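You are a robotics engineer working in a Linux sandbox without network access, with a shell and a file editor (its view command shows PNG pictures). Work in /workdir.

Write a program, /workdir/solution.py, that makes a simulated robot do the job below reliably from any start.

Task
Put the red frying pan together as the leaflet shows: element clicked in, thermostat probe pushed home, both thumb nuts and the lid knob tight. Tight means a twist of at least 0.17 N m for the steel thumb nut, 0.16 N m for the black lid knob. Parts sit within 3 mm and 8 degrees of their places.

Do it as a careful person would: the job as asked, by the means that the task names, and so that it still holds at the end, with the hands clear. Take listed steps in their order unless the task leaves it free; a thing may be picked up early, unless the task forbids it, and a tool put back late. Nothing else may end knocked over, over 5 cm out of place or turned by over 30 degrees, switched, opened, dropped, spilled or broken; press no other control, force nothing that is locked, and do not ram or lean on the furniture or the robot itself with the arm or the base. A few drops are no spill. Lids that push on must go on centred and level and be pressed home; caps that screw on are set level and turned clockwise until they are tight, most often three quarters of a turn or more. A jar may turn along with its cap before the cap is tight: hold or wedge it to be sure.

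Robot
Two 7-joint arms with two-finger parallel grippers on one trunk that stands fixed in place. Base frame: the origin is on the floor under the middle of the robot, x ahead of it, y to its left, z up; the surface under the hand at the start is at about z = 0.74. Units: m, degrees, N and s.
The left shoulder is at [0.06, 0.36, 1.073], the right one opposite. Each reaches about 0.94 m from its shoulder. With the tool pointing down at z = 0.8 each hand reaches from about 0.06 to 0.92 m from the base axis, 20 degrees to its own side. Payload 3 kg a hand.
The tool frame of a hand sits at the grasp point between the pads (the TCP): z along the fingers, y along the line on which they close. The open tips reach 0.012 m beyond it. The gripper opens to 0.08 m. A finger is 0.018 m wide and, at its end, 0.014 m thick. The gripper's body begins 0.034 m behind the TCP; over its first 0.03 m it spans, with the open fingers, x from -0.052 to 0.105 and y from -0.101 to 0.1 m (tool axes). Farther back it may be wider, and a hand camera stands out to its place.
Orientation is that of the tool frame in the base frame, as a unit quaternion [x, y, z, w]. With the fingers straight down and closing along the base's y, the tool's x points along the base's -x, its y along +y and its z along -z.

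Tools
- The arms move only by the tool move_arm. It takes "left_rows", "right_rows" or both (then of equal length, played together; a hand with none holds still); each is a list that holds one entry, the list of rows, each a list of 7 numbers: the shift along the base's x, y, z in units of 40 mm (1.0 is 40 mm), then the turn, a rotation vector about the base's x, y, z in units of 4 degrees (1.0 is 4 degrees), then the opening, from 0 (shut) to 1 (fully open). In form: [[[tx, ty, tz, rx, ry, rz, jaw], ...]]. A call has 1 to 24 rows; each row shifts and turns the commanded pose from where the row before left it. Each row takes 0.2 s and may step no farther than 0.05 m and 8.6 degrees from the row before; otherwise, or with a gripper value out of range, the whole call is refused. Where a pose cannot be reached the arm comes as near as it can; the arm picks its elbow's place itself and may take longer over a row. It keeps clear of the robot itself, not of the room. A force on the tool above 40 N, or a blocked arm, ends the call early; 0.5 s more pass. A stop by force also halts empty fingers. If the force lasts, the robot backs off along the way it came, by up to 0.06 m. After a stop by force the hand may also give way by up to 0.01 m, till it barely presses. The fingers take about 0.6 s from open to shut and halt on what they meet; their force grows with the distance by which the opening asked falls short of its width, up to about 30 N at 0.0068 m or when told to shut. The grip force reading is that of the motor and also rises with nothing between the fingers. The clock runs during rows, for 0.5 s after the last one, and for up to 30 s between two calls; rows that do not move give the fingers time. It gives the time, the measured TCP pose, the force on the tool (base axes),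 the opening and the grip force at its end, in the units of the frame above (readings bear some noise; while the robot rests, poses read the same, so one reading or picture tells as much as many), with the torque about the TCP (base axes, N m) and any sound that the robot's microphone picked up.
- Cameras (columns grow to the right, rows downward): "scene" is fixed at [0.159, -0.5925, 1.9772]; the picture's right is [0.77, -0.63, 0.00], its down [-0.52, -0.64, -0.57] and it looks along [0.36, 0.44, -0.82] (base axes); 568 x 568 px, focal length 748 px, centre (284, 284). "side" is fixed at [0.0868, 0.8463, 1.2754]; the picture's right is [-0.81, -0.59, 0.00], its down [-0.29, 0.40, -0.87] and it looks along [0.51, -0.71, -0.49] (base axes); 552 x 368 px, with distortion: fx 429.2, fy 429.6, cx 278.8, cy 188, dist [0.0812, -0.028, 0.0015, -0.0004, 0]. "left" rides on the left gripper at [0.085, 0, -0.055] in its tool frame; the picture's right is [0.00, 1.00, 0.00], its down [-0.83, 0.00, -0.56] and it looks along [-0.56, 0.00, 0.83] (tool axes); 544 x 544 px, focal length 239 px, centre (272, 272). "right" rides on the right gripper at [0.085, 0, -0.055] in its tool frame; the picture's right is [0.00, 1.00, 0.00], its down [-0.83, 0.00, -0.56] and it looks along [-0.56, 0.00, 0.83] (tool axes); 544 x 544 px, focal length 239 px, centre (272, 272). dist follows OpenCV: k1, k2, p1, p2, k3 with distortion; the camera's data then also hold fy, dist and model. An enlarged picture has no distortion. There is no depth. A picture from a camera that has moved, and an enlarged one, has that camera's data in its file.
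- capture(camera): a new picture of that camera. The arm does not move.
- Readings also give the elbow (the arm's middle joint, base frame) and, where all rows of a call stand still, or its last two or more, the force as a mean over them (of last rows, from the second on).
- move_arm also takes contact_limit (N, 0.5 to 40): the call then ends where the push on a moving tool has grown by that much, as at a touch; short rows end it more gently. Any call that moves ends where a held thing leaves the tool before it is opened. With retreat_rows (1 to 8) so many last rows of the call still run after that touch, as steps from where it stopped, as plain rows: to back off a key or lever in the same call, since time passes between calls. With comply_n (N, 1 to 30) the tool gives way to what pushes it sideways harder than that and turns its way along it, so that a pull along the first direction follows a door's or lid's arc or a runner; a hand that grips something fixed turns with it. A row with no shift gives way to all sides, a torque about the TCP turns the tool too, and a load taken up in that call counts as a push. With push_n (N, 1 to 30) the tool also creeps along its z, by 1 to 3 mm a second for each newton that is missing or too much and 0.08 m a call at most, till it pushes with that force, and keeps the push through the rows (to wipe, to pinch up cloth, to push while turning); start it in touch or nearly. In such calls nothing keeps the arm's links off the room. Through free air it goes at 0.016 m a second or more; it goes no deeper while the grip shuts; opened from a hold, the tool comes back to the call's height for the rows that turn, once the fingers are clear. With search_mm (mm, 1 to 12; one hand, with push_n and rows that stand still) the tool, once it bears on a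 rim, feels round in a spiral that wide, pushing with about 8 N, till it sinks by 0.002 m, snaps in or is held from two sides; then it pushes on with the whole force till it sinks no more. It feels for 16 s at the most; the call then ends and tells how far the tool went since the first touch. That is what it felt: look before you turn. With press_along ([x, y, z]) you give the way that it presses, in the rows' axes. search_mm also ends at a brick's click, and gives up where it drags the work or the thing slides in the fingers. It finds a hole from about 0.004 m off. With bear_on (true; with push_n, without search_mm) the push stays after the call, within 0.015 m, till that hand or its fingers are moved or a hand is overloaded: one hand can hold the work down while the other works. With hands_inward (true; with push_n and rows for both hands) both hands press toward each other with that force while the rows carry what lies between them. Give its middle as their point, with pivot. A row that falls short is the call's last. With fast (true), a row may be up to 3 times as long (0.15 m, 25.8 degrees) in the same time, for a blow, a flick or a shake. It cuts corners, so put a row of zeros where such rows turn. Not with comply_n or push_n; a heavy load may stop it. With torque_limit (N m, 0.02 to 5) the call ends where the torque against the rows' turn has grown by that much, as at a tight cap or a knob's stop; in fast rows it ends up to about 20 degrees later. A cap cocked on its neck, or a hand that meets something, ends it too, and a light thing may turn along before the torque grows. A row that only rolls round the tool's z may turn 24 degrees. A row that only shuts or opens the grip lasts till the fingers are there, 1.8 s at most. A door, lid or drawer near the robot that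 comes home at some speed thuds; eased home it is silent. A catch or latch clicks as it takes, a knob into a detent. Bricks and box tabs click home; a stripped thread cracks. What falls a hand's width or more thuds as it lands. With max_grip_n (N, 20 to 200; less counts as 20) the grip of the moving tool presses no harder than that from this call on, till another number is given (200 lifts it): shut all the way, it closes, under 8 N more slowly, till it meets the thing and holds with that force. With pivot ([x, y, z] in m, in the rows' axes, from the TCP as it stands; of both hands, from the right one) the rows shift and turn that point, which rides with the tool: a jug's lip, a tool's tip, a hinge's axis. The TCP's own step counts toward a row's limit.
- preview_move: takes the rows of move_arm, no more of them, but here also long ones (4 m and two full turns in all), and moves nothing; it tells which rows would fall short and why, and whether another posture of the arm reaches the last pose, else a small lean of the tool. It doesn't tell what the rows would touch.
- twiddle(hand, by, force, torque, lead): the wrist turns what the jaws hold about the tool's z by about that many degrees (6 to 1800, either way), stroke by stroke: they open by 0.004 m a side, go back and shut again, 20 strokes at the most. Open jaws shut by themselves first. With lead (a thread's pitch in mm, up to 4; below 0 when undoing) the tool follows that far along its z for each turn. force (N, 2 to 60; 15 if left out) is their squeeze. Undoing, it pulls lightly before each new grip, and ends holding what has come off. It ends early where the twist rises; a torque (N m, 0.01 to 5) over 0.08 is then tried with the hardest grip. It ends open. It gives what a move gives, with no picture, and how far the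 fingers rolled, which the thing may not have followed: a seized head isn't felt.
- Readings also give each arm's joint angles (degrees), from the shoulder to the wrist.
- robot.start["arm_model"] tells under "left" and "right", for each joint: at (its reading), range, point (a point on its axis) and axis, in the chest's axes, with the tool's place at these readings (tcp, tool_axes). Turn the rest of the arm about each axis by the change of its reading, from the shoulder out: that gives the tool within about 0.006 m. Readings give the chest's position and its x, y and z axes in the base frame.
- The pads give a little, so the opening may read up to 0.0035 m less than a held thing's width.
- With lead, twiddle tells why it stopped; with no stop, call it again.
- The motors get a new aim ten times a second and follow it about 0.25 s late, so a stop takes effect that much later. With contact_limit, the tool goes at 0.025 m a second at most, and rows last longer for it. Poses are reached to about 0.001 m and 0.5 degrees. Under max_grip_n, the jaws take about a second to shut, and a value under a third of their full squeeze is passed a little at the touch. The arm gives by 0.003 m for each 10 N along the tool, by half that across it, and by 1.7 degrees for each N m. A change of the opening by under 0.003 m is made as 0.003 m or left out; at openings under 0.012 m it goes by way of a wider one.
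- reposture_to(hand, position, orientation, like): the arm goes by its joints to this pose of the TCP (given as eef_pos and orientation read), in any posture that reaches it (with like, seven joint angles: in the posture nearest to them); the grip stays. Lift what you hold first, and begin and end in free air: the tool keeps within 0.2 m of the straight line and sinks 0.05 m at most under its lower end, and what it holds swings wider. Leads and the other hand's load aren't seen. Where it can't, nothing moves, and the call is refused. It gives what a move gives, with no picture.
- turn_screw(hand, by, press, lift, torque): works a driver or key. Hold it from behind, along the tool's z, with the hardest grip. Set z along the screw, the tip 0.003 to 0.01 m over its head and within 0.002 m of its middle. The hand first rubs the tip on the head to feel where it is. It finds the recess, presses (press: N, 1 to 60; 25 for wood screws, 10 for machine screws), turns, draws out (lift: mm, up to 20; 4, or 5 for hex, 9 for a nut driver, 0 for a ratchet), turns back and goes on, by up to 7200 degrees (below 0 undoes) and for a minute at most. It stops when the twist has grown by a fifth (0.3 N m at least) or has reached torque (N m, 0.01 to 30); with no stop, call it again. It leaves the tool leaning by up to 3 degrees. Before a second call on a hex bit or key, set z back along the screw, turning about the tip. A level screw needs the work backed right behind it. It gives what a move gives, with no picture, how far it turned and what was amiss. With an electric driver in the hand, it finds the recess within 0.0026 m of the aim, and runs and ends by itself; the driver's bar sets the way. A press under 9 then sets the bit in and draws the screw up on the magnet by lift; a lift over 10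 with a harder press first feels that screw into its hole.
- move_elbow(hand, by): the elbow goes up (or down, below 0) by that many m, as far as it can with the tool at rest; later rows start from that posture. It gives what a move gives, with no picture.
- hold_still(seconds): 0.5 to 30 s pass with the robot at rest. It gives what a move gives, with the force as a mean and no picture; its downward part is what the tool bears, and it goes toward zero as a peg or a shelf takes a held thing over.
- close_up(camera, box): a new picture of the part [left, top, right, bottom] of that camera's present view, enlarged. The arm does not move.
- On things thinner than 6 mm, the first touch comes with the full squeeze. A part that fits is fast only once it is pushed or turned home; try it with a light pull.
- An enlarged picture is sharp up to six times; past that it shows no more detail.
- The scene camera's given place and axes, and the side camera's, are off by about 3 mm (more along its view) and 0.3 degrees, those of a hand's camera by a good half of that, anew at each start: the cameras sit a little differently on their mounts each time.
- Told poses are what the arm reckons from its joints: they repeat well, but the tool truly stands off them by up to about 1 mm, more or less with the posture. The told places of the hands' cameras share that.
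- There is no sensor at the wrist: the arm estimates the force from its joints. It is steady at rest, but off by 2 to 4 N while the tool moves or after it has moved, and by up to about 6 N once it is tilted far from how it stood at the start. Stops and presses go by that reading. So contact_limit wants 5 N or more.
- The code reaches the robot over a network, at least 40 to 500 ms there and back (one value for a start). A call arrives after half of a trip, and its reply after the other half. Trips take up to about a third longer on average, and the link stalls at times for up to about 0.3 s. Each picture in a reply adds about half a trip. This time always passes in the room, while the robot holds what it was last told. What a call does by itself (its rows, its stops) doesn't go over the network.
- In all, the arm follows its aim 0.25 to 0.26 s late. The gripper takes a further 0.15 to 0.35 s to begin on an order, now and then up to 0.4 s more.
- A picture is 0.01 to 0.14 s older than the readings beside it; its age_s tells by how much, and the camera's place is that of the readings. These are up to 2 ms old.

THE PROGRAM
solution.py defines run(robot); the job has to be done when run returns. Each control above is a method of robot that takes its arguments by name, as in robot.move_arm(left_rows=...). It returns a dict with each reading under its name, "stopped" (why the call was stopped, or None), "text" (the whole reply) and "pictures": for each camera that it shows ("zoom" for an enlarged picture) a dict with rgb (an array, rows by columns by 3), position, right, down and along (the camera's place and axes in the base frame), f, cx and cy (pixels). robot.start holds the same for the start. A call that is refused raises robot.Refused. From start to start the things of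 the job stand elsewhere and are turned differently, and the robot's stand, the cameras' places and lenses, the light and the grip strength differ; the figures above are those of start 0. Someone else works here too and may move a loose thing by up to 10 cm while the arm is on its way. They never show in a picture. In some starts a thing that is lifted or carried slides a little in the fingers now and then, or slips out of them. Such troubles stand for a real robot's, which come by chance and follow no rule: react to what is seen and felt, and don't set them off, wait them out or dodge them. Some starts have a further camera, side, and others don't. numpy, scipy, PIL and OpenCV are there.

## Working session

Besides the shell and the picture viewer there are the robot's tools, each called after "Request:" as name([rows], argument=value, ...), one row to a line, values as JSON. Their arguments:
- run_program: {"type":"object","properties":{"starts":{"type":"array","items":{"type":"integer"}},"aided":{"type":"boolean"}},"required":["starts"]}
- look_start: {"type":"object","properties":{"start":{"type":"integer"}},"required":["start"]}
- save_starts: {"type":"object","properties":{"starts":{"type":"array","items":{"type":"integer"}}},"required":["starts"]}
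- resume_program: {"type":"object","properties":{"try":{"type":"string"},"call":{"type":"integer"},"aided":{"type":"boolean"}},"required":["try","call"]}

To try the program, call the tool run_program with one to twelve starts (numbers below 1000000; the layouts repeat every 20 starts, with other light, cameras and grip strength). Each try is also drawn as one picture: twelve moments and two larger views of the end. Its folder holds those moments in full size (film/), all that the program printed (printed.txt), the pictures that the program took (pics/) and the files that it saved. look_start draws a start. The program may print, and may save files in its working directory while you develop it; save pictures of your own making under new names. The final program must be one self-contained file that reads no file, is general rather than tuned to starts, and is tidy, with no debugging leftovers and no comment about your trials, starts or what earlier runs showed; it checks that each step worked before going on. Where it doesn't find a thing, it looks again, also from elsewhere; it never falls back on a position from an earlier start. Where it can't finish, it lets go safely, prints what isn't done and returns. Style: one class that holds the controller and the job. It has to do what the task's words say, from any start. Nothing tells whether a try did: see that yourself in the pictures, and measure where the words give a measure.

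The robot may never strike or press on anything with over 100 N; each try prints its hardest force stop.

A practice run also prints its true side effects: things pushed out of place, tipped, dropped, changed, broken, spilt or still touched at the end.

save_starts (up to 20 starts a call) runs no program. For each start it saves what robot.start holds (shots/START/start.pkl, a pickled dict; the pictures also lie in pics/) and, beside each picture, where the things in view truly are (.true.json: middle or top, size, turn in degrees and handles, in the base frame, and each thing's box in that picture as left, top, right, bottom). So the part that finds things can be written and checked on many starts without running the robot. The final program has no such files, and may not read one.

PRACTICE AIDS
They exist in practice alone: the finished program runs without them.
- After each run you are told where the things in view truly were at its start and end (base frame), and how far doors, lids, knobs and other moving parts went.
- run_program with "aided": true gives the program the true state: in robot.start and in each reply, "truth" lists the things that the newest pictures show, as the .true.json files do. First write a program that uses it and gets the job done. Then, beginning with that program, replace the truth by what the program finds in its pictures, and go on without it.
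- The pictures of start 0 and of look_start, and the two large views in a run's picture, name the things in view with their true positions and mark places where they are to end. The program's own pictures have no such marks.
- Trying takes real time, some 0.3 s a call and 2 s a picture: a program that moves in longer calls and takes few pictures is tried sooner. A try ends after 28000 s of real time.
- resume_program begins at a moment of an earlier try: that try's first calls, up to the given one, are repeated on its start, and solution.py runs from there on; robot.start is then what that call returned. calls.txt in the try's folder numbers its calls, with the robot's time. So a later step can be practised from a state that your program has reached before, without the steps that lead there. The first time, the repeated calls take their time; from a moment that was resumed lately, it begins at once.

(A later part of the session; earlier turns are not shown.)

```bash
cd /workdir; cat src/d_plan.py
```

```text
    # ------------------------------------------------------------ finding things

    def all_of(self, kind):
        return [thing for thing in self.things if thing.kind == kind]

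    def others(self, *left_out):
        return [thing for thing in self.things if not any(thing is other for other in (self.load, *left_out))]

    def floor_at(self, place):
        """The height on which a loose thing lies there: a tray's floor or the table."""
        on_tray = any((np.abs(apply(inverse(tray.pose), place)[:2]) < (135.0, 175.0)).all()
                      for tray in self.all_of("tray"))
        return TABLE + TRAY_FLOOR * on_tray

    def guesses(self, view, kind, count, known, floor, around):
        """Poses at which the view seems to show a thing of this kind; near the place around, if that is given."""
        form, eye = SHAPES[kind], view.camera[:3, 3]
        area = (eye[0] - 150.0, eye[0] + 220.0 + form.radius, eye[1] - 270.0, eye[1] + 270.0)
        if around is not None:
            area = (around[0] - 140.0, around[0] + 140.0, around[1] - 140.0, around[1] + 140.0)
        for score, pose in self.candidates(view, form, floor or TABLE + 2.0, area, count + 4):
            middle = apply(pose, form.middle)
            if score > 0.2 and not any(covers(thing, eye, middle) for thing in known):
                pose[2, 3] = floor or self.floor_at(middle)
                for yaw in range(0, 360 if form.period == 360.0 and kind in PARTS else 1, 90):
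                    guess, support = self.fit([view], form, pose @ frame(yaw=yaw), 8.0, LEVEL)
                    if support > form.least - 0.12:
                        yield guess

    def find(self, views, kind, count, known, floor=None, around=None):
        """Up to count poses of things of this kind, other than the known things, that the views agree on."""
        form, sightings, poses = SHAPES[kind], [], []
        for guess in (pose for view in views for pose in self.guesses(view, kind, count, known, floor, around)):
            middle = apply(guess, form.middle)
            clear = [view for view in views if self.visible(view, middle)
                     and not any(covers(thing, view.camera[:3, 3], middle) for thing in known)]
            supports = np.array([self.fit([view], form, guess, 4.0, LEVEL)[1] for view in clear])
            if supports.any() and np.percentile(supports, 70) > form.least:
                witnesses = [view for view, support in zip(clear, supports) if support > form.least]
                sightings.append(((supports - form.least + 0.2).clip(-0.1).sum(), guess, witnesses))
        for _, guess, witnesses in sorted(sightings, key=lambda sighting: -sighting[0]):
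            if len(poses) < count and all(norm((guess - pose)[:2, 3]) > form.radius for pose in poses):
                for reach in (6.0, 3.0):
                    guess, _ = self.fit(witnesses, form, guess, reach, LEVEL)
                poses.append(guess)
        return poses

    def survey(self, shift):
        """Pictures of the whole work place from high up."""
        views = []
        for hand in sorted(HANDS, key=lambda hand: hand != self.hand):
            self.use(hand)
            self.jaw[hand] = FULL_OPENING
            for x, y in SURVEY_PLACES[hand]:
                self.travel(hand, frame(x + shift[0], y + shift[1], 1085.0) @ DOWN)
                views.append(self.capture(hand))
        return views

    def take_stock(self):
        wanted = {"tray": 2, "stand": 1, "leaflet": 1, **{kind: part.count for kind, part in PARTS.items()}}
        for shift in SURVEY_SHIFTS:
            views = self.survey(shift)
            for kind, count in wanted.items():
                count -= len(self.all_of(kind))
                if count:
                    self.things += [new_thing(kind, pose) for pose in self.find(views, kind, count, self.things)]
            missing = [kind for kind, count in wanted.items() if len(self.all_of(kind)) < count]
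            if not missing:
                break
        if set(missing) - {"tray", "leaflet"}:
            raise Setback(f"not found: {', '.join(missing)}")
        self.fitted["stand"] = self.all_of("stand")[0]
        self.fitted["stand"].pose = frame(*self.fitted["stand"].pose[:2, 3], TABLE, yaw_of(self.fitted["stand"].pose))

    def locate(self, thing):
        """Looks for a thing that isn't where it was: first close by, then everywhere."""
        place, stand = thing.pose[:3, 3].copy(), self.fitted["stand"]
        hand = min(HANDS, key=lambda hand: norm((place - SHOULDER[hand])[:2]) - 100.0 * (hand == self.hand))
        self.use(hand)
        self.jaw[hand] = FULL_OPENING
        views = [self.look_at(hand, place, 150.0, 0.0, thing)]
        views[0].screens = []
        is_fitted = any(thing is other for other in self.fitted.values())
        apart = self.others(thing, *self.fitted.values())
        searches = [(place[2] if is_fitted else None, apart if is_fitted else self.others(thing))]
        if not is_fitted and norm((place - stand.pose[:3, 3])[:2]) < SPAN["stand"]:
            inside = self.fitted.get("pan", self.fitted.get("dish", stand)).pose[2, 3] + 4.0
            twins = [other for other in self.others(thing) if other.kind == thing.kind]
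            searches += [(max(inside, stand.pose[2, 3] + 30.0), apart + twins), (place[2], apart + twins)]
        for shift in (None, *SURVEY_SHIFTS[:2]):
            if shift is not None:
                views = self.survey(shift)
            for floor, known in searches:
                for pose in self.find(views, thing.kind, 1, known, floor, place if shift is None else None):
                    turn = wrap(yaw_of(thing.pose) - yaw_of(pose), SHAPES[thing.kind].period or 1e-6)
                    return frame(*pose[:3, 3], yaw_of(thing.pose) - turn)
        raise Setback(f"the {thing.kind} is nowhere to be seen")

    def find_again(self):
        """Brings the things that were missed up to date. The parts on the stand move with it."""
        if any(thing.missed for thing in self.fitted.values()):
            guide = self.fitted.get("lid") or self.fitted.get("pan") or self.fitted["stand"]
            self.realign(SHAPES[guide.kind], guide.pose, self.locate(guide))
            for thing in self.fitted.values():
                thing.missed = False
        for thing in self.things:
            if thing.missed:
                thing.pose, thing.missed = self.locate(thing), False

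    def realign(self, form, expected, found, play=1.2):
        """Moves the stand and all on it as a mark on them was found to have moved; a turn within play doesn't count."""
        turn = wrap(yaw_of(found) - yaw_of(expected))
        before, after = (apply(pose, form.middle)[:2] for pose in (expected, found))
        change = frame(*after, yaw=turn * (abs(turn) > play)) @ frame(*-before)
        for thing in self.fitted.values():
            thing.pose = change @ thing.pose

    def screens(self, tool, subject, middle, radius):
        """The things that may stand between the tool's camera and a ball on the subject. Glass hides nothing."""
        near = [new_thing(thing.kind, thing.pose) for thing in self.others(subject)
                if norm(thing.pose[:2, 3] - middle[:2]) < SPAN[thing.kind] + radius + 100.0
                and thing.pose[2, 3] + HEIGHT[thing.kind] > subject.pose[2, 3] + 12.0]
        held = [new_thing(self.load.kind, tool @ self.held)] if self.load else []
        return [thing for thing in near + held if thing.kind != "lid"]

    def look(self, hand, middle, radius, subject):
        view = self.close_up(hand, middle, radius + 8.0)
        view.screens = self.screens(view.tool, subject, middle, radius)
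        return view

    def look_at(self, hand, middle, radius, yaw, subject, eyes=()):
        """Takes a picture of a ball on the subject from a free place in reach, on another side than the given eyes."""
        points = middle + ring(0.6 * radius, 0.0)[:, :3]

        def blindness(tool):
            if self.headroom(hand, tool) < 15.0:
                return np.inf
            view = SimpleNamespace(hand=hand, tool=tool, camera=tool @ self.mount[hand], opening=self.jaw[hand],
                                   screens=self.screens(tool, subject, middle, radius), f=CAMERA_F, size=CAMERA_SIZE,
                                   centre=np.full(2, CAMERA_SIZE / 2))
            return 4.0 * (1.0 - self.visible(view, points).mean())

        options = []
        for turn, ahead, aside, rise in product((0, -40, 40, -90, 90, 180), (10, 55, 100), (0, -70, 70), (0, 50)):
            height = max(150.0, 1.4 * radius + 60.0) + rise
            tool = frame(*middle, yaw + turn) @ frame(85.0 - ahead, aside, height - 55.0) @ DOWN
            ray = unit((tool @ CAMERA_MOUNT)[:3, 3] - middle)
            likeness = sum(max(0.0, 1.0 - norm(ray - unit(eye - middle)) / 0.5) for eye in eyes)
            cost = 2.0 * likeness + 2.0 * (1.0 - ray[2]) + abs(turn) / 100.0 + rise / 150.0
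            options.append((cost + 0.3 * self.strain(hand, tool), tool))
        _, tool = cheapest(options, blindness)
        if tool is None:
            raise Setback(f"the {hand} hand has no view of the {subject.kind}")
        self.travel(hand, tool)
        return self.look(hand, middle, radius, subject)

    def look_twice(self, hand, name, pose, yaw, subject):
        """Two pictures of a shape from different sides."""
        middle, radius = apply(pose, SHAPES[name].middle), SHAPES[name].radius
        first = self.look_at(hand, middle, radius, yaw, subject)
        return [first, self.look_at(hand, middle, radius, yaw, subject, [first.camera[:3, 3]])]

    def confirm(self, thing, views, name, pose, spread=LEVEL):
        """Measures a shape on the thing, which counts as missed if that fails."""
        thing.missed = True
        pose = self.measure(views, name, pose, spread, trials=20)
        thing.missed = False
        return pose

    # ------------------------------------------------------------ planning

    @staticmethod
    def crowding(tool, opening, things):
        """Grows as the hand comes near the things; infinite where it would touch one."""
        points, allowance = hand_points(opening)
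        gap = clearance(apply(tool, points), things, allowance)
        return np.inf if gap < 0.0 else 2.0 * max(0.0, 1.0 - gap / 10.0)

    def best_turn(self, hand, kind, pose, grip, things, stations=(np.eye(4),)):
        """Of the turns that leave a part looking the same, the cost of the best to hold it at, and that turn."""
        def tools(turn):
            return [pose @ turn @ station @ grip.pose for station in stations]

        def hindrance(turn):
            first = tools(turn)[0]
            balks = sum(norm((first - other)[:3, 3]) < 15.0 and norm(rotation_between(first, other)) < 25.0
                        for other in self.balked)
            return 3.0 * balks + max(self.crowding(tool, grip.opening, things) for tool in tools(turn))

        turns = [frame(yaw=yaw) for yaw in np.arange(0.0, 360.0, SHAPES[kind].period or 15.0)]
        return cheapest([(max(self.strain(hand, tool) for tool in tools(turn)), turn) for turn in turns], hindrance)

    def route(self, kind, start, goal, things, stations=(np.eye(4),)):
        """The cost and choice of hand and grip to take a part from start and hold it at the stations about goal."""
        def complete(route):
            taking, route.take = self.best_turn(route.hand, kind, start, route.grip, things)
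            if route.take is None:
                return np.inf
            putting, route.put = self.best_turn(route.hand, kind, goal, route.grip, things, stations)
            return taking + putting

        return cheapest([(grip.cost, SimpleNamespace(hand=hand, grip=grip))
                         for hand in HANDS for grip in PARTS[kind].grips], complete)

    def turning_hand(self, kind, pose, things):
        """The cost and choice of hand and turn to screw a part down, with room to spin all the way round."""
        grip = PARTS[kind].grips[0]
        if any(self.crowding(pose @ frame(yaw=yaw) @ grip.pose, grip.opening + 4, things) == np.inf
               for yaw in range(0, 360, 30)):
            return np.inf, None
        choices = [(*self.best_turn(hand, kind, pose, grip, things), hand) for hand in HANDS]
        cost, turn, hand = min(choices, key=lambda choice: choice[0] - 0.5 * (choice[2] == self.hand))
        return cost, None if turn is None else (hand, turn)

    def free_spot(self, thing, things, extra):
        """The nearest free, level place on or between the trays for which extra(place) is low."""
        corners = [apply(other.pose, footprint(other.kind))[:, :2] for other in self.things if other.kind != "leaflet"]
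        border = ConvexHull(np.vstack(corners)).equations

        def cost(spot):
            points = apply(spot, footprint(thing.kind, 12.0))
            if (points[:, :2] @ border[:, :2].T + border[:, 2]).max() > 0.0 or clearance(points, things) < 0.0:
                return np.inf
            return max(0.0, extra(spot) - 3.0)

        x0, y0, _ = thing.pose[:3, 3]
        yaws = yaw_of(thing.pose) + np.arange(0.0, SHAPES[thing.kind].period or 1.0, 90.0)
        places = product(x0 + np.arange(-400.0, 401.0, 20.0), y0 + np.arange(-500.0, 501.0, 20.0))
        spots = [frame(x, y, self.floor_at((x, y, 0.0)), yaw) for x, y in places
                 if (border @ (x, y, 1.0)).max() < 0.0 for yaw in yaws]
        return cheapest([(0.02 * norm((spot - thing.pose)[:2, 3]), spot) for spot in spots], cost)[1]

    def seat_of(self, step):
        return self.fitted[step.base].pose @ step.seat

    def suits(self, stand_pose):
        """Whether upright hands can do every step with the stand there."""
        whole = assembled(stand_pose)
        things = [*self.all_of("tray"), *self.all_of("leaflet"), whole["stand"]]
        for step in STEPS:
            part, goal = PARTS[step.kind], whole[step.name].pose
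            if step.kind in SCREWS:
                cost = self.turning_hand(step.kind, goal, things)[0]
            else:
                cost = min(self.best_turn(hand, step.kind, goal, grip, things, part.stations)[0]
                           for hand in HANDS for grip in part.grips if grip.cost == 0.0)
            if cost == np.inf:
                return False
            things.append(whole[step.name])
        return True
```

```bash
cd /workdir; cat src/e_job.py src/f_run.py
```

```text
    # ------------------------------------------------------------ handling things

    def use(self, hand):
        """Makes this the hand at work, with the other one out of its way."""
        if self.hand not in (None, hand):
            self.travel(self.hand, PARKING[self.hand])
        self.hand = hand

    def headroom(self, hand, tool):
        points, allowance = hand_points(round(self.jaw[hand]))
        gap = clearance(apply(tool, points), self.others(), allowance)
        if self.load:
            gap = min(gap, clearance(apply(tool @ self.held, footprint(self.load.kind)), self.others()))
        return gap

    def travel(self, hand, goal, tolerance=3.0):
        """Goes to the goal on the lowest way that keeps clear of all that is known."""
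        start = self.tool(hand)
        for height in min(start[2, 3], goal[2, 3]) + np.arange(0.0, 330.0, 15.0):
            up, over = (raised(pose, max(0.0, height - pose[2, 3])) for pose in (start, goal))
            if all(self.headroom(hand, tool) > 20.0 for tool in (up, *self.between(hand, up, over, 20.0))):
                break
        self.go(hand, up, over, goal, stride=28.0 if self.load else 38.0, tolerance=tolerance)

    def rise(self, hand, height):
        self.go(hand, raised(self.tool(hand), height), stride=12.0)

    def lower(self, hand, tool):
        """Brings the empty hand straight down to the pose, unless it meets something."""
        self.go(hand, raised(tool, self.tool(hand)[2, 3] - tool[2, 3]), tolerance=0.5)
        self.move(hand, tool, stride=5.0, contact_limit=8.0)
        if norm((self.tool(hand) - tool)[:3, 3]) > 2.5:
            self.balked.append(tool)
            raise Setback(f"the {hand} hand met something on its way down")

    def approach(self, hand, thing, grip):
        """Measures the thing from two sides and brings the open fingers around it."""
        kind, form = thing.kind, SHAPES[thing.kind]
        self.use(hand)
        self.grip, self.jaw[hand] = grip, grip.opening
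        hover, tool = HEIGHT[kind] - grip.pose[2, 3] + FINGERTIP + 20.0, thing.pose @ grip.pose
        last_eye = (raised(tool, hover) @ CAMERA_MOUNT)[:3, 3]
        views = [self.look_at(hand, apply(thing.pose, form.middle), form.radius, yaw_of(tool), thing, [last_eye])]
        first = self.confirm(thing, views, kind, thing.pose)
        flipped, support = self.fit(views, form, first @ frame(yaw=180.0), 1.5, LEVEL)
        if form.period == 360.0 and support > self.fit(views, form, first, 1.5, LEVEL)[1]:
            thing.pose = flipped
            raise Setback(f"the {kind} lies the other way round")
        self.travel(hand, raised(first @ grip.pose, hover))
        views.append(self.look(hand, apply(first, form.middle), form.radius, thing))
        thing.pose = self.confirm(thing, views, kind, first, LEVEL if tilt_of(first) < 1.0 else SETTLING)
        self.lower(hand, thing.pose @ grip.pose)

    def grasp(self, hand, thing, grip):
        self.approach(hand, thing, grip)
        if not self.close_on(hand, grip.width):
            thing.missed = True
            self.set_jaw(hand, grip.opening)
            raise Setback(f"the fingers missed the {thing.kind}")
        self.load, self.held = thing, inverse(self.tool(hand)) @ thing.pose

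    def fetch(self, thing, route):
        thing.pose = thing.pose @ route.take
        self.grasp(route.hand, thing, route.grip)
        self.rise(route.hand, 35.0)
        self.check_load(route.hand)

    def check_load(self, hand):
        """Measures how the load sits in the fingers, in which it may have slid."""
        kind, form = self.load.kind, SHAPES[self.load.kind]
        if not self.holds(hand, self.grip.width):
            raise Setback(f"the {kind} slipped out of the fingers")
        view = self.close_up(hand, apply(self.tool(hand) @ self.held, form.middle), form.radius + 12.0)
        spread = PINCHED if self.grip.width < 6.0 else GRIPPED
        self.held = inverse(view.tool) @ self.measure([view], kind, view.tool @ self.held, spread, view.tool, 0.5, 50)

    def carrying(self, pose):
        """The pose of the tool that puts the load at this pose."""
        return pose @ inverse(self.held)

    def load_pose(self):
        return self.tool(self.hand) @ self.held

    def touch_down(self, hand, goal, lead_in):
        """Brings the load over the goal and lowers it until it bears."""
        self.travel(hand, self.carrying(raised(goal, lead_in + 24.0)))
        self.check_load(hand)
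        self.go(hand, *(self.carrying(raised(goal, lead_in + height)) for height in (24.0, 6.0)),
                stride=8.0, tolerance=0.45)
        self.move(hand, self.carrying(raised(goal, -4.0)), stride=3.0, contact_limit=6.0)

    def height_over(self, goal):
        return self.load_pose()[2, 3] - goal[2, 3]

    def let_go(self, hand):
        thing, self.load.pose, self.load = self.load, self.load_pose(), None
        self.set_jaw(hand, self.grip.opening)
        self.rise(hand, HEIGHT[thing.kind] + thing.pose[2, 3] - self.tool(hand)[2, 3] + FINGERTIP + 12.0)

    def set_aside(self, thing, step, then):
        """Moves a part to a place from where it can be taken to its seat when the things stand as they will then."""
        now, kind, seat = self.others(thing), thing.kind, assembled(self.fitted["stand"].pose)[step.name].pose

        def effort(spot):
            onward = self.route(kind, spot, seat, then, PARTS[kind].stations)[0]
            return onward if onward == np.inf else onward + self.route(kind, thing.pose, spot, now)[0]

        spot = self.free_spot(thing, now + then, effort)
        if spot is None:
            return False
        _, route = self.route(kind, thing.pose, spot, now)
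        self.fetch(thing, route)
        self.touch_down(route.hand, spot @ route.put, 2.0)
        self.let_go(route.hand)
        return True

    def back_off(self):
        """After a setback: sets down what is held, or notes that it fell, and lifts the hand."""
        hand, thing = self.hand, self.load
        if thing and self.opening(hand) > 0.5 * self.grip.width:
            self.rise(hand, 35.0)
            held = new_grip(inverse(self.held), self.grip.width, self.grip.opening)

            def best_turn(spot):
                return self.best_turn(hand, thing.kind, spot, held, self.others())

            spot = self.free_spot(thing, self.others(), lambda spot: best_turn(spot)[0])
            spot = thing.pose if spot is None else spot @ best_turn(spot)[1]
            self.travel(hand, self.carrying(raised(spot, 40.0)))
            self.move(hand, self.carrying(raised(spot, -8.0)), stride=5.0, contact_limit=6.0)
            self.let_go(hand)
            thing.missed = True
        elif thing:
            thing.pose, thing.missed, self.load = levelled(self.load_pose()), True, None
            thing.pose[2, 3] = self.floor_at(thing.pose[:3, 3])
        self.rise(hand, 40.0)

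    def persist(self, action, *arguments, tries=5):
        """Runs an action, and after each setback runs it anew."""
        for remaining in reversed(range(tries)):
            try:
                if self.unsettled:
                    self.back_off()
                    self.unsettled = False
                self.find_again()
                return action(*arguments)
            except Setback as setback:
                self.unsettled = True
                if not remaining:
                    raise
                print(f"Trying again: {setback}")

    # ------------------------------------------------------------ getting ready

    def measure_stand(self):
        """Measures the stand as a whole or, once the pan may hide it, by its port."""
        stand, name = self.fitted["stand"], "port" if "element" in self.fitted else "stand"
        middle = apply(stand.pose, SHAPES[name].middle)
        hand = min(HANDS, key=lambda hand: norm(middle - SHOULDER[hand]) - 150.0 * (hand == self.hand))
        self.use(hand)
        views = self.look_twice(hand, name, stand.pose, 0.0, stand)
        self.realign(SHAPES[name], stand.pose, self.confirm(stand, views, name, stand.pose), play=0.0)

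    def place_stand(self):
        """Draws the stand a little way if a step would be out of reach or too near the leaflet."""
        stand = self.fitted["stand"]
        first = stand.pose.copy()
        for _ in range(3):
            self.measure_stand()
            if self.suits(stand.pose):
                return
            around = [thing for thing in self.others(stand) if thing.kind != "tray"]

            def unfit(shift):
                pose = shifted(stand.pose, shift)
                free = clearance(apply(pose, footprint("stand")), around) > 3.0
                return 0.0 if free and self.suits(pose) and self.suits(shifted(pose, -4.0 * unit(shift))) else np.inf

            shifts = [np.array([x, y, 0.0]) for x, y in product(np.arange(-60.0, 1.0, 6.0), np.arange(-42.0, 43.0, 6.0))]
            _, shift = cheapest([(norm(shift), shift) for shift in shifts
                                 if norm((shifted(stand.pose, shift) - first)[:2, 3]) < 45.0], unfit)
            if shift is None:
                return
            self.drag_stand(shift)

    def drag_stand(self, shift):
        """Pinches the stand's wall on the leading side and slides it over the table."""
        stand, options = self.fitted["stand"], []
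        for hand, angle, yaw in product(HANDS, (90, 60, 120, 35, 145, -35, -145, -55, -125), (90, -90)):
            tool = stand.pose @ frame(yaw=angle) @ frame(83.0, 0.0, 60.0, yaw) @ DOWN
            lead = unit((tool - stand.pose)[:2, 3]) @ unit(shift[:2])
            options.append((self.strain(hand, tool) + 4.0 * (1.0 - lead), (hand, tool)))
        _, choice = cheapest(options, lambda option: self.crowding(option[1], 34, self.others(stand)))
        if choice is None:
            return
        hand, tool = choice
        self.use(hand)
        self.jaw[hand] = 34.0
        self.travel(hand, raised(tool, 45.0))
        self.lower(hand, tool)
        if self.close_on(hand, 18.0):
            self.move(hand, shifted(tool, shift), stride=3.0, rest=3)
            stand.pose = shifted(stand.pose, (*(self.tool(hand) - tool)[:2, 3], 0.0))
        self.set_jaw(hand, 34.0)
        self.rise(hand, 45.0)

    def clear_the_way(self):
        """Sets aside the small parts that the growing pan would shut in."""
        whole = list(assembled(self.fitted["stand"].pose).values())
        for index, step in reversed(list(enumerate(STEPS))):
            if step.kind in (later.kind for later in STEPS[index + 1:]) or SPAN[step.kind] > 60.0:
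                continue
            gone = {earlier.kind for earlier in STEPS[:index]} - {step.kind}
            for thing in self.all_of(step.kind):
                then = whole[:index + 1] + [other for other in self.others(thing, self.fitted["stand"])
                                            if other.kind not in gone]
                if min(grip.cost + self.best_turn(hand, step.kind, thing.pose, grip, then)[0]
                       for hand in HANDS for grip in PARTS[step.kind].grips) > 3.5:
                    self.set_aside(thing, step, then)

    # ------------------------------------------------------------ the steps of the leaflet

    def aim(self, hand, step, yaw):
        """Measures the marks by which a step finds its seat."""
        views = None
        for name, bearer, offset in step.marks:
            thing = self.fitted[bearer]
            views = views or self.look_twice(hand, name, thing.pose @ offset, yaw, thing)
            expected = thing.pose @ offset
            found = self.confirm(thing, views, name, expected, SETTLING if name == "handle" else LEVEL)
            self.realign(SHAPES[name], expected, found)

    def bring(self, thing, step):
        """Takes the part to its first station, by way of a place that both hands reach if one hand can't do it."""
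        part = PARTS[step.kind]
        for _ in range(2):
            _, route = self.route(step.kind, thing.pose, self.seat_of(step), self.others(thing), part.stations)
            if route or not self.set_aside(thing, step, self.others(thing)):
                break
        if not route:
            raise Setback(f"no hand can take the {step.name} to its place")
        hand = route.hand
        self.use(hand)
        for _ in range(3):
            self.aim(hand, step, yaw_of(self.seat_of(step) @ route.put @ route.grip.pose))
            if not self.load:
                self.fetch(thing, route)
            goal = self.seat_of(step) @ route.put @ part.stations[0]
            self.touch_down(hand, goal, part.lead_in)
            for options in ({}, {"search_mm": 4.0})[:1 + part.pegged]:
                if self.height_over(goal) > LEEWAY:
                    self.press(hand, 8.0, **options)
            if self.height_over(goal) < LEEWAY:
                return
            self.rise(hand, part.lead_in + 20.0)
        raise Setback(f"the {step.name} doesn't go down into its place")

    def take_hold(self, thing, step):
        """Grasps a part that is already on its way into its seat."""
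        _, route = self.route(step.kind, thing.pose, self.seat_of(step), self.others(thing))
        if not route:
            raise Setback(f"no hand can get at the {step.name}")
        thing.pose = thing.pose @ route.take
        self.grasp(route.hand, thing, route.grip)

    def clicked(self):
        return any("snap" in sound or "click" in sound for sound in self.sounds)

    def click_in(self, hand):
        """Presses the held element down harder and harder. True once its catch has been heard."""
        for newtons in (15.0, 22.0, 27.0, 30.0):
            if not self.clicked():
                self.press(hand, newtons)
        if not self.clicked():
            self.move(hand, raised(self.tool(hand), -11.0), stride=1.5, rest=3)
        return self.clicked()

    def push_home(self, hand, step):
        """Slides the held probe along the tongue, then pushes harder and harder. True once it goes no farther."""
        seat = self.seat_of(step)
        along = seat[:3, 1]

        def way_left():
            return (seat - self.load_pose())[:3, 3] @ along

        self.move(hand, shifted(self.tool(hand), (way_left() * along) + (0.0, 0.0, 0.5)), stride=3.0, contact_limit=6.0)
        if way_left() > 18.0:
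            self.press(hand, 8.0, along, search_mm=3.0)
        for newtons in (8.0, 11.0, 14.0, 18.0, 22.0, 26.0):
            before = way_left()
            self.press(hand, newtons, along, rows=6)
            if way_left() < -2.0 or (newtons > 10.0 and way_left() < 1.5 and before - way_left() < 0.7):
                return True
        return False

    def tighten(self, thing, step):
        """Runs a nut or the knob down its stud and wrings it. True if it is tight."""
        _, choice = self.turning_hand(step.kind, thing.pose, self.others(thing))
        if choice is None:
            raise Setback(f"no hand has room to turn the {step.name}")
        hand, turn = choice
        thing.pose = levelled(thing.pose) @ turn
        self.approach(hand, thing, PARTS[step.kind].grips[0])
        if not self.engaged(thing, step):
            raise Setback(f"the {step.name} isn't on its stud")
        thing.pose, bottom = levelled(thing.pose), self.seat_of(step)[2, 3]
        left = 360.0 * np.clip(thing.pose[2, 3] - bottom, 0.5, PARTS[step.kind].stations[0][2, 3]) / PITCH + 360.0
        while left > 10.0:
            rolled, stopped = self.twiddle(hand, min(left, 720.0), 0.3)
            left = 0.0 if stopped else left - max(rolled, 90.0)
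            thing.pose[2, 3] = max(bottom, thing.pose[2, 3] - PITCH * rolled / 360.0) if left > 10.0 else bottom
            self.go(hand, thing.pose @ self.grip.pose, stride=5.0, tolerance=0.8)
        tight = self.wring_knob(hand) if step.kind == "knob" else self.wring_nut(hand)
        self.rise(hand, 30.0)
        return tight

    def twiddle(self, hand, angle, torque):
        """Turns what lies between the jaws, stroke by stroke. Gives the angle and whether the twist reached torque."""
        reply = self.command("twiddle", hand=hand, by=float(angle), lead=PITCH, torque=torque)
        self.set_jaw(hand, self.grip.opening)
        if reply["stopped"] and "torque" not in reply["stopped"]:
            raise Setback(f"the turning was {reply['stopped']}")
        return reply["fingers rolled"], bool(reply["stopped"])

    def roll(self, hand, angle, **options):
        """Turns the hand clockwise about the vertical. True if nothing stopped it."""
        count = int(np.ceil(abs(angle) / (2.0 if self.jaw[hand] == 0.0 else 6.0)))
        return self.play(hand, [self.row(hand, DOWN, frame(yaw=-angle / count) @ DOWN)] * count, **options)

    def clamp(self, hand):
        if not self.close_on(hand, self.grip.width):
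            self.set_jaw(hand, self.grip.opening)
            raise Setback("the fingers missed the part to be turned")

    def wring_nut(self, hand):
        """Twists with the hardest grip until the pads slip, then makes sure that the nut resists."""
        self.roll(hand, -30.0)
        self.clamp(hand)
        self.roll(hand, 50.0)
        self.set_jaw(hand, self.grip.opening)
        return self.twiddle(hand, 150.0, 0.2)[1]

    def wring_knob(self, hand):
        """The lid would spin with its knob, so the hand bears down on it while it gives the last twist."""
        def twist(**options):
            readings = []
            for _ in range(5):
                if not self.roll(hand, 5.0, **options):
                    return np.inf if "torque" in self.reading["stopped"] else np.nan
                readings.append(self.reading[f"{hand}_wrist_torque"][2])
            return float(np.mean(readings))

        self.roll(hand, -45.0)
        idle = twist()
        self.clamp(hand)
        self.press(hand, 22.0)
        tight = not self.roll(hand, 26.0, push_n=22.0, torque_limit=0.55) and "torque" in self.reading["stopped"]
        tight = tight or twist(push_n=22.0, torque_limit=0.55) - idle > 0.2
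        self.set_jaw(hand, self.grip.opening)
        return tight

    def misplacement(self, thing, step):
        return apply(inverse(self.seat_of(step)), thing.pose[:3, 3])

    def engaged(self, thing, step):
        """Whether the part is in its seat or on its way into it."""
        part, (x, y, z) = PARTS[step.kind], self.misplacement(thing, step)
        behind, above = part.stations[0][1:3, 3]
        turn = wrap(yaw_of(thing.pose) - yaw_of(self.seat_of(step)), SHAPES[step.kind].period or 1e-6)
        return (np.hypot(x, y - np.clip(y, behind, 0.0)) < part.play and -4.0 < z < above + LEEWAY
                and abs(turn) < 7.0 and tilt_of(thing.pose) < 7.0)

    def seated(self, thing, step):
        _, y, z = self.misplacement(thing, step)
        return self.engaged(thing, step) and z < LEEWAY and y > -PARTS[step.kind].play

    def inspect(self, thing, step):
        """Measures the part that was let go. True if it sits in its seat."""
        seat, hand = self.seat_of(step), self.hand
        views = self.look_twice(hand, step.kind, thing.pose, yaw_of(self.tool(hand)), thing)
        expected = frame(*thing.pose[:2, 3], seat[2, 3], yaw_of(thing.pose))
        thing.pose = self.confirm(thing, views, step.kind, expected, LEVEL if step.kind in SCREWS else SETTLING)
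        if step.kind == "probe" or not self.seated(thing, step):
            self.measure_stand()
        return self.seated(thing, step)

    def fit_part(self, thing, step):
        fast = True
        if not (self.engaged if step.kind in SCREWS + PUSH_FITS else self.seated)(thing, step):
            self.bring(thing, step)
        if step.kind in PUSH_FITS:
            if not self.load:
                self.take_hold(thing, step)
            fast = self.click_in(self.hand) if step.kind == "element" else self.push_home(self.hand, step)
        if self.load:
            self.let_go(self.hand)
        if step.kind in SCREWS:
            fast = self.tighten(thing, step)
        if not self.inspect(thing, step):
            raise Setback(f"the {step.name} doesn't sit right")
        if not fast:
            raise Setback(f"the {step.name} isn't fast yet")
        thing.pose = frame(*thing.pose[:2, 3], self.seat_of(step)[2, 3], yaw_of(thing.pose))
        self.fitted[step.name] = thing

    def choose(self, step):
        """The loose part that is easiest to take to the step's seat."""
        def cost(thing):
            return self.route(step.kind, thing.pose, self.seat_of(step), self.others(thing), PARTS[step.kind].stations)[0]

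        return min((thing for thing in self.others(*self.fitted.values()) if thing.kind == step.kind), key=cost)

    def work(self):
        try:
            for hand in reversed(HANDS):
                self.use(hand)
                self.calibrate(hand)
            self.persist(self.take_stock, tries=2)
            self.persist(self.place_stand)
            self.persist(self.clear_the_way)
            for step in STEPS:
                self.persist(self.fit_part, self.choose(step), step)
        except Setback as setback:
            print(f"Not done: {', '.join(step.name for step in STEPS if step.name not in self.fitted)} ({setback})")
        self.leave()

    def leave(self):
        """Lets go of what is still held and takes the hand away."""
        for _ in range(3):
            try:
                if self.unsettled:
                    self.back_off()
                return self.travel(self.hand, PARKING[self.hand])
            except Setback as setback:
                self.unsettled = True
                print(f"While leaving: {setback}")


def run(robot):
    PanAssembler(robot).work()
```

```bash
cd /workdir; cat dev/log.py; ls runs | tail -15; ls runs/037_start53; ls dev; cat dev/full.py
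```

```text
import pickle, time, traceback
np.set_printoptions(precision=1,suppress=True,linewidth=200)
NAMES={'stand':'stand','dish':'reflector','element':'element','pan':'red pan','handle':'handle','nut':'nut','lid':'glass','knob':'knob','probe':'probe','tray':'tray','leaflet':'leaflet'}
OFF={'stand':(0,37.5),'handle':(-19,0),'probe':(0,-11.5),'leaflet':(0,-96.5)}
def true_pose(kind,t):
    z=t['foot_top_z'][0]*1000+(2 if kind=='handle' else 0)
    return frame(t['centre'][0]*1000,t['centre'][1]*1000,z,t['yaw'])@frame(*OFF.get(kind,(0,0)))
def show(p): return f"{p[:3,3]} y{yaw_of(p):.1f} t{tilt_of(p):.1f}"
class Counted:
    def __init__(s,r): s.r=r; s.n=0; s.start=r.start; s.Refused=r.Refused; s.truth=r.start.get('truth') or []; s.t=0; s.first=s.truth
    def __getattr__(s,name):
        def call(**a):
            s.n+=1; rep=getattr(s.r,name)(**a)
            if rep.get('truth'): s.truth=rep['truth']
            s.t=rep.get('time_s',s.t); return rep
        return call
class PanAssembler(PanAssembler):
    def __init__(s,robot):
        s.out=open('log.txt','w'); s.records=[]; s.states={}; s.sup=[]; s.t0=time.time()
        super().__init__(Counted(robot))
    def log(s,*a): print(f"{s.robot.n:4d} {s.robot.t:5.0f}",*a,file=s.out,flush=True)
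    def err(s,kind,pose):
        T=[(true_pose(kind,t),t) for t in s.robot.truth if kind in NAMES and NAMES[kind] in t['name']]
        if not T: return ''
        p,t=min(T,key=lambda e:norm((e[0]-pose)[:3,3]))
        return f"err {(pose-p)[:3,3]} y{wrap(yaw_of(pose)-yaw_of(p),SHAPES[kind].period or 1e-6):.1f} truetilt {t['tilt']}"
    def command(s,name,**a):
        try: r=super().command(name,**a)
        except Setback as e: s.log('  REFUSED',e); raise
        h=a.get('hand') or ('left' if 'left_rows' in a else 'right')
        if r['stopped'] or r.get('heard') or name!='move_arm' or 'push_n' in a:
            s.log('   >',name,h[0],{k:(np.round(v,2).tolist() if k=='press_along' else v) for k,v in a.items() if 'rows' not in k and k!='hand'},show(s.tool(h)),'F',np.round(r[h+'_ft_force'],1).tolist(),'T',np.round(r[h+'_wrist_torque'],2).tolist(),'w',round(s.opening(h),1),'STOP:'+str(r['stopped'])[13:90] if r['stopped'] else '',
              {k:v for k,v in r.items() if not k.startswith(('left_','right_','chest','stopped in')) and k not in('text','pictures','stopped','time_s','truth') and 'joints allow' not in k} or '')
        return r
    def make_view(s,hand,picture):
        v=super().make_view(hand,picture); v.n=s.robot.n; v.truth=s.robot.truth; return v
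    def keep(s,what,views,**d):
        s.records.append(dict(what=what,n=s.robot.n,views=[{k:x for k,x in vars(v).items() if k not in('rgb','tone')} for v in views],**d))
        pickle.dump(s.records,open('records.pkl','wb'))
    def fit(s,*a,**k):
        p,sup=super().fit(*a,**k); s.sup.append(sup); return p,sup
    def measure(s,views,name,pose,*a,**k):
        s.sup=[]; p=None
        try: p=super().measure(views,name,pose,*a,**k); return p
        finally:
            s.keep('measure',views,name=name,pose=pose,a=[x for x in a if not callable(x)],k=k,result=p,held=s.held,load=s.load and s.load.kind)
            s.log('  M',name,[v.n for v in views],f"sup {max(s.sup[1::2]):.2f}/{len(s.sup)//2}",'FAILED' if p is None else f"{show(p)} d{(p-pose)[:3,3]} {s.err(name,p)}")
    def find(s,views,kind,count,known,floor=None,around=None):
        ps=super().find(views,kind,count,known,floor,around)
        s.keep('find',views,kind=kind,count=count,known=[dict(vars(t)) for t in known],floor=floor,around=around,result=ps,first=s.robot.first)
        keep=s.robot.truth; s.robot.truth=[t for v in views for t in v.truth]
        s.log('  find',kind,count,[show(p)+' '+s.err(kind,p) for p in ps]); s.robot.truth=keep; return ps
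    def calibrate(s,hand):
        ok=super().calibrate(hand); d=inverse(CAMERA_MOUNT)@s.mount[hand]; s.log('calibrate',hand,ok,d[:3,3],rotation_between(np.eye(4),d)*10); return ok
    def fetch(s,thing,route):
        s.log(' fetch',thing.kind,route.hand,'grip',show(route.grip.pose),'w',route.grip.width); super().fetch(thing,route)
    def check_load(s,hand):
        super().check_load(hand); d=s.grip.pose@s.held; s.log('  held off',d[:3,3],rotation_between(np.eye(4),d),'w',round(s.opening(hand),1))
    def touch_down(s,hand,goal,lead):
        super().touch_down(hand,goal,lead); s.log('  touch_down',round(s.height_over(goal),1),'xy',(s.load_pose()-goal)[:2,3])
    def let_go(s,hand):
        s.log('  let_go',show(s.load_pose())); super().let_go(hand)
    def set_aside(s,thing,*a):
        s.log('set_aside',thing.kind,show(thing.pose)); r=super().set_aside(thing,*a); s.log(' aside',r,show(thing.pose)); return r
    def wring_knob(s,hand):
        r=super().wring_knob(hand); s.log('  wring_knob',r); return r
    def roll(s,hand,angle,**o):
        r=super().roll(hand,angle,**o)
        if not o: s.log('   roll',angle,s.reading[hand+'_wrist_torque'][2],'g',s.reading[hand+'_finger_force'])
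        return r
    def drag_stand(s,shift): s.log('drag',shift); super().drag_stand(shift)
    def back_off(s): s.log('BACK_OFF'); super().back_off()
    def locate(s,thing): s.log('LOCATE',thing.kind,show(thing.pose)); return super().locate(thing)
    def inspect(s,thing,step):
        r=super().inspect(thing,step); s.log(' inspect',step.name,r,s.misplacement(thing,step),'tilt',round(tilt_of(thing.pose),1)); return r
    def persist(s,action,*a,**k):
        def logged(*a):
            s.states[s.robot.n]=pickle.dumps({k:v for k,v in vars(s).items() if k not in('robot','reading','out','records','states','sup','t0')}); pickle.dump(s.states,open('states.pkl','wb'))
            s.log('==',action.__name__,a[1].name if len(a)>1 else '',f'real {time.time()-s.t0:.0f}')
            try: return action(*a)
            except Setback as e: s.log('SETBACK',e); raise
        return super().persist(logged,*a,**k)
    def work(s):
        try: super().work()
        except Exception: s.log(traceback.format_exc()); raise
        s.log('END',f'real {time.time()-s.t0:.0f}')
034_start44
035_start44
036_start42
037_start50
037_start51
037_start53
037_start55
037_start56
037_start57
037_start58
037_start60
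037_start61
037_start67
037_start68
037_start69
calls.txt
film
film.png
log.txt
pics
printed.txt
records.pkl
solution.py
states.pkl
base.py
build.py
cal.py
cal2.py
calout.pkl
clear2.py
d1.py
d2.py
d3.py
d4.py
dims.py
e1.py
fit.py
full.py
geo.py
layouts.py
log.py
m1.py
mont.py
offline.py
only_survey.py
t1.py
t_cal.py
t_cal2.py
t_d.py
t_f2.py
t_find.py
t_m.py
t_plan.py
t_survey.py
t_v.py
tu_port.py
tune.py
x1.py
x10.py
x11.py
x2.py
x3.py
x4.py
x5.py
x6.py
x7.py
x8.py
x9.py
x_common.py
import sys,pickle,time,glob,json,numpy as np,cv2
exec(compile(''.join(open('/workdir/src/'+p).read() for p in('a_head.py','b_arm.py','c_vision.py','d_plan.py','e_job.py')),'src','exec'))
np.set_printoptions(precision=1,suppress=True,linewidth=170)
NAMES={'stand':'stand','dish':'reflector','element':'element','pan':'red pan','handle':'handle','nut':'nut','lid':'glass','knob':'knob','probe':'probe','tray':'tray','leaflet':'leaflet'}
OFF={'stand':(0,37.5),'handle':(-19,0),'probe':(0,-11.5),'leaflet':(0,-96.5)}
def true_pose(kind,t):
    z=t['foot_top_z'][0]*1000+(2 if kind=='handle' else 0)
    return frame(t['centre'][0]*1000,t['centre'][1]*1000,z,t['yaw'])@frame(*OFF.get(kind,(0,0)))
def load_sv(s): return pickle.load(open(glob.glob(f'/workdir/runs/00[78]_start{s}/sv.pkl')[0],'rb'))
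def show(p): return f"{p[:3,3]} yaw {yaw_of(p):.1f} tilt {tilt_of(p):.1f}"
def blank():
    r=SimpleNamespace(start={f'{h}_grip_width':.08 for h in HANDS}); return PanAssembler(r)
def true_things(s):
    return [new_thing(k,true_pose(k,t)) for t in load_sv(s)[1] for k in NAMES if NAMES[k] in t['name']]
def grid(ims,cols,out):
    ims=list(ims)
    while len(ims)%cols: ims.append(ims[0]*0)
    cv2.imwrite(out,np.vstack([np.hstack(ims[i:i+cols]) for i in range(0,len(ims),cols)]))
def load_pic(path):
    d=json.load(open(path+'.json')); d['rgb']=cv2.imread(path+'.png')[:,:,::-1].copy(); return d
def draw(v,view,form,pose,k=1.0,gain=0.7):
    im=cv2.resize((255*(view.rgb[:,:,::-1]/255)**gain).astype(np.uint8),None,fx=k,fy=k,interpolation=cv2.INTER_CUBIC)
    e,_=v.edges_in_view(view,form,pose)
    if len(e):
        n,w,s,px=v.match_edges(view,e,0.6)
        for (u,x),ww,ss in zip((v.project(view,e[:,:3])+0.5)*k-0.5,w,s):
            cv2.circle(im,(int(u*8),int(x*8)),8,(0,255,0) if abs(ww)<max(.8*px,.4) and ss>.45 else (0,0,255),-1,cv2.LINE_AA,3)
    return im
def records(run): return pickle.load(open(glob.glob(f'/workdir/runs/{run}')[0]+'/records.pkl','rb'))
@lru_cache(None)
def picfiles(run):
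    d=glob.glob(f'/workdir/runs/{run}')[0]
    fs=sorted([p for p in glob.glob(d+'/pics/*.png') if not p.split('/')[-1].startswith('000_')],key=lambda p:int(p.split('/')[-1].split('_')[0]))
    ns=[int(l.split()[0]) for l in open(d+'/calls.txt') if l.split()[-1] in('capture','close_up')]
    return dict(zip(ns,fs))
def revive(run,meta):
    f=picfiles(run)[meta['n']]
    rgb=cv2.imread(f)[:,:,::-1].astype(np.float32); blur=0.6 if meta['f']<1.5*CAMERA_F else 1.0
    meta=dict({'screens':[]},**meta)
    return SimpleNamespace(rgb=rgb,tone=cv2.GaussianBlur(np.sqrt(rgb+4.0),(0,0),blur),**meta)
def blank():
    r=SimpleNamespace(start={f'{h}_grip_width':.08 for h in HANDS}); return PanAssembler(r)

def best_of(s,views,form,expected,spread,anchor,trials=30):
    best=(0,expected); anchor=frame(*apply(expected,form.middle)) if anchor is None else anchor
    for trial in range(trials):
        d=s.chance.normal(0.0,np.minimum(spread,(3.5,3.5,6.0,10.0,10.0,2.0)))*(trial>0)
        pose=anchor@frame(*d[:3])@turned(d[3:])@inverse(anchor)@expected
        for reach in (5.0,1.5): pose,sup=s.fit(views,form,expected,reach,spread,anchor,pose)
        if sup>best[0]: best=(sup,pose)
    print('best',round(best[0],2),show(best[1])); return best[1]
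```

```bash
cd /workdir; for s in 50 51 53 55 56 57 58 60 61 67 68 69; do echo "== $s"; wc -l < runs/037_start$s/log.txt; grep -v '^ *[0-9]' runs/037_start$s/printed.txt | cut -c1-160 | head -20; done
```

```text
== 50
188
Trying again: the pictures don't show the dish where it was expected
Trying again: no hand can take the first handle to its place
Trying again: no hand can take the first handle to its place
Trying again: the left hand was stopped on its way
Trying again: no hand can take the first handle to its place
Not done: first handle, second handle, first nut, second nut, lid, knob, probe (no hand can take the first handle to its place)
== 51
88
Trying again: the right hand was stopped on its way
Trying again: the pictures don't show the dish where it was expected
Trying again: the pictures don't show the dish where it was expected
Trying again: the pictures don't show the dish where it was expected
Not done: dish, element, pan, first handle, second handle, first nut, second nut, lid, knob, probe (the pictures don't show the dish where it was expected)
== 53
219
Trying again: the pictures don't show the element where it was expected
Trying again: no hand can take the probe to its place
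Trying again: no hand can take the probe to its place
Trying again: no hand can take the probe to its place
Trying again: no hand can take the probe to its place
Not done: probe (no hand can take the probe to its place)
== 55
69
Trying again: the left hand met something on its way down
Trying again: the pictures don't show the stand where it was expected
Trying again: the right hand was stopped on its way
Trying again: the left hand fell short
Trying again: the left hand fell short
Trying again: the left hand fell short
Trying again: the left hand fell short
Not done: dish, element, pan, first handle, second handle, first nut, second nut, lid, knob, probe (the left hand fell short)
While leaving: the left hand fell short
While leaving: the left hand fell short
While leaving: the left hand fell short
== 56
251
Trying again: the pictures don't show the element where it was expected
Trying again: the second nut isn't fast yet
Trying again: the second nut isn't fast yet
Trying again: the pictures don't show the knob where it was expected
Trying again: the left hand fell short
Trying again: the left hand fell short
Trying again: the left hand fell short
Not done: knob, probe (the left hand fell short)
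While leaving: the left hand fell short
While leaving: the left hand fell short
While leaving: the left hand fell short
== 57
178
Trying again: the pictures don't show the socket where it was expected
Trying again: the first nut isn't fast yet
Trying again: the first nut isn't fast yet
Trying again: the right hand fell short
Trying again: the right hand fell short
Not done: first nut, second nut, lid, knob, probe (the right hand fell short)
While leaving: the right hand fell short
While leaving: the right hand fell short
While leaving: the right hand fell short
== 58
179
Trying again: the left hand fell short
Trying again: the pictures don't show the nut where it was expected
Trying again: the pictures don't show the stud where it was expected
Trying again: the pictures don't show the handle where it was expected
Trying again: the pictures don't show the handle where it was expected
Not done: first nut, second nut, lid, knob, probe (the pictures don't show the handle where it was expected)
== 60
213
Trying again: the pictures don't show the knob where it was expected
Trying again: the knob is nowhere to be seen
Trying again: the knob is nowhere to be seen
Trying again: the knob is nowhere to be seen
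Not done: knob, probe (the knob is nowhere to be seen)
== 61
33
Trying again: the left hand fell short
Trying again: the left hand fell short
Trying again: the left hand fell short
Trying again: the left hand fell short
Not done: dish, element, pan, first handle, second handle, first nut, second nut, lid, knob, probe (the left hand fell short)
While leaving: the left hand fell short
While leaving: the left hand fell short
While leaving: the left hand fell short
== 67
106
Trying again: the pictures don't show the socket where it was expected
Trying again: no hand can take the second handle to its place
Trying again: no hand can take the second handle to its place
Trying again: no hand can take the second handle to its place
Trying again: no hand can take the second handle to its place
Not done: second handle, first nut, second nut, lid, knob, probe (no hand can take the second handle to its place)
== 68
221
Trying again: the right hand was stopped on its way
Trying again: the pictures don't show the nut where it was expected
Trying again: no hand can take the first handle to its place
Trying again: no hand can take the first handle to its place
Trying again: no hand can take the first handle to its place
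Trying again: the right hand was stopped on its way
Not done: first handle, second handle, first nut, second nut, lid, knob, probe (the left hand was stopped on its way)
== 69
208
Trying again: no hand can take the first handle to its place
Trying again: no hand can take the first handle to its place
Trying again: no hand can take the first handle to its place
Trying again: no hand can take the first handle to its place
Not done: first handle, second handle, first nut, second nut, lid, knob, probe (no hand can take the first handle to its place)
```

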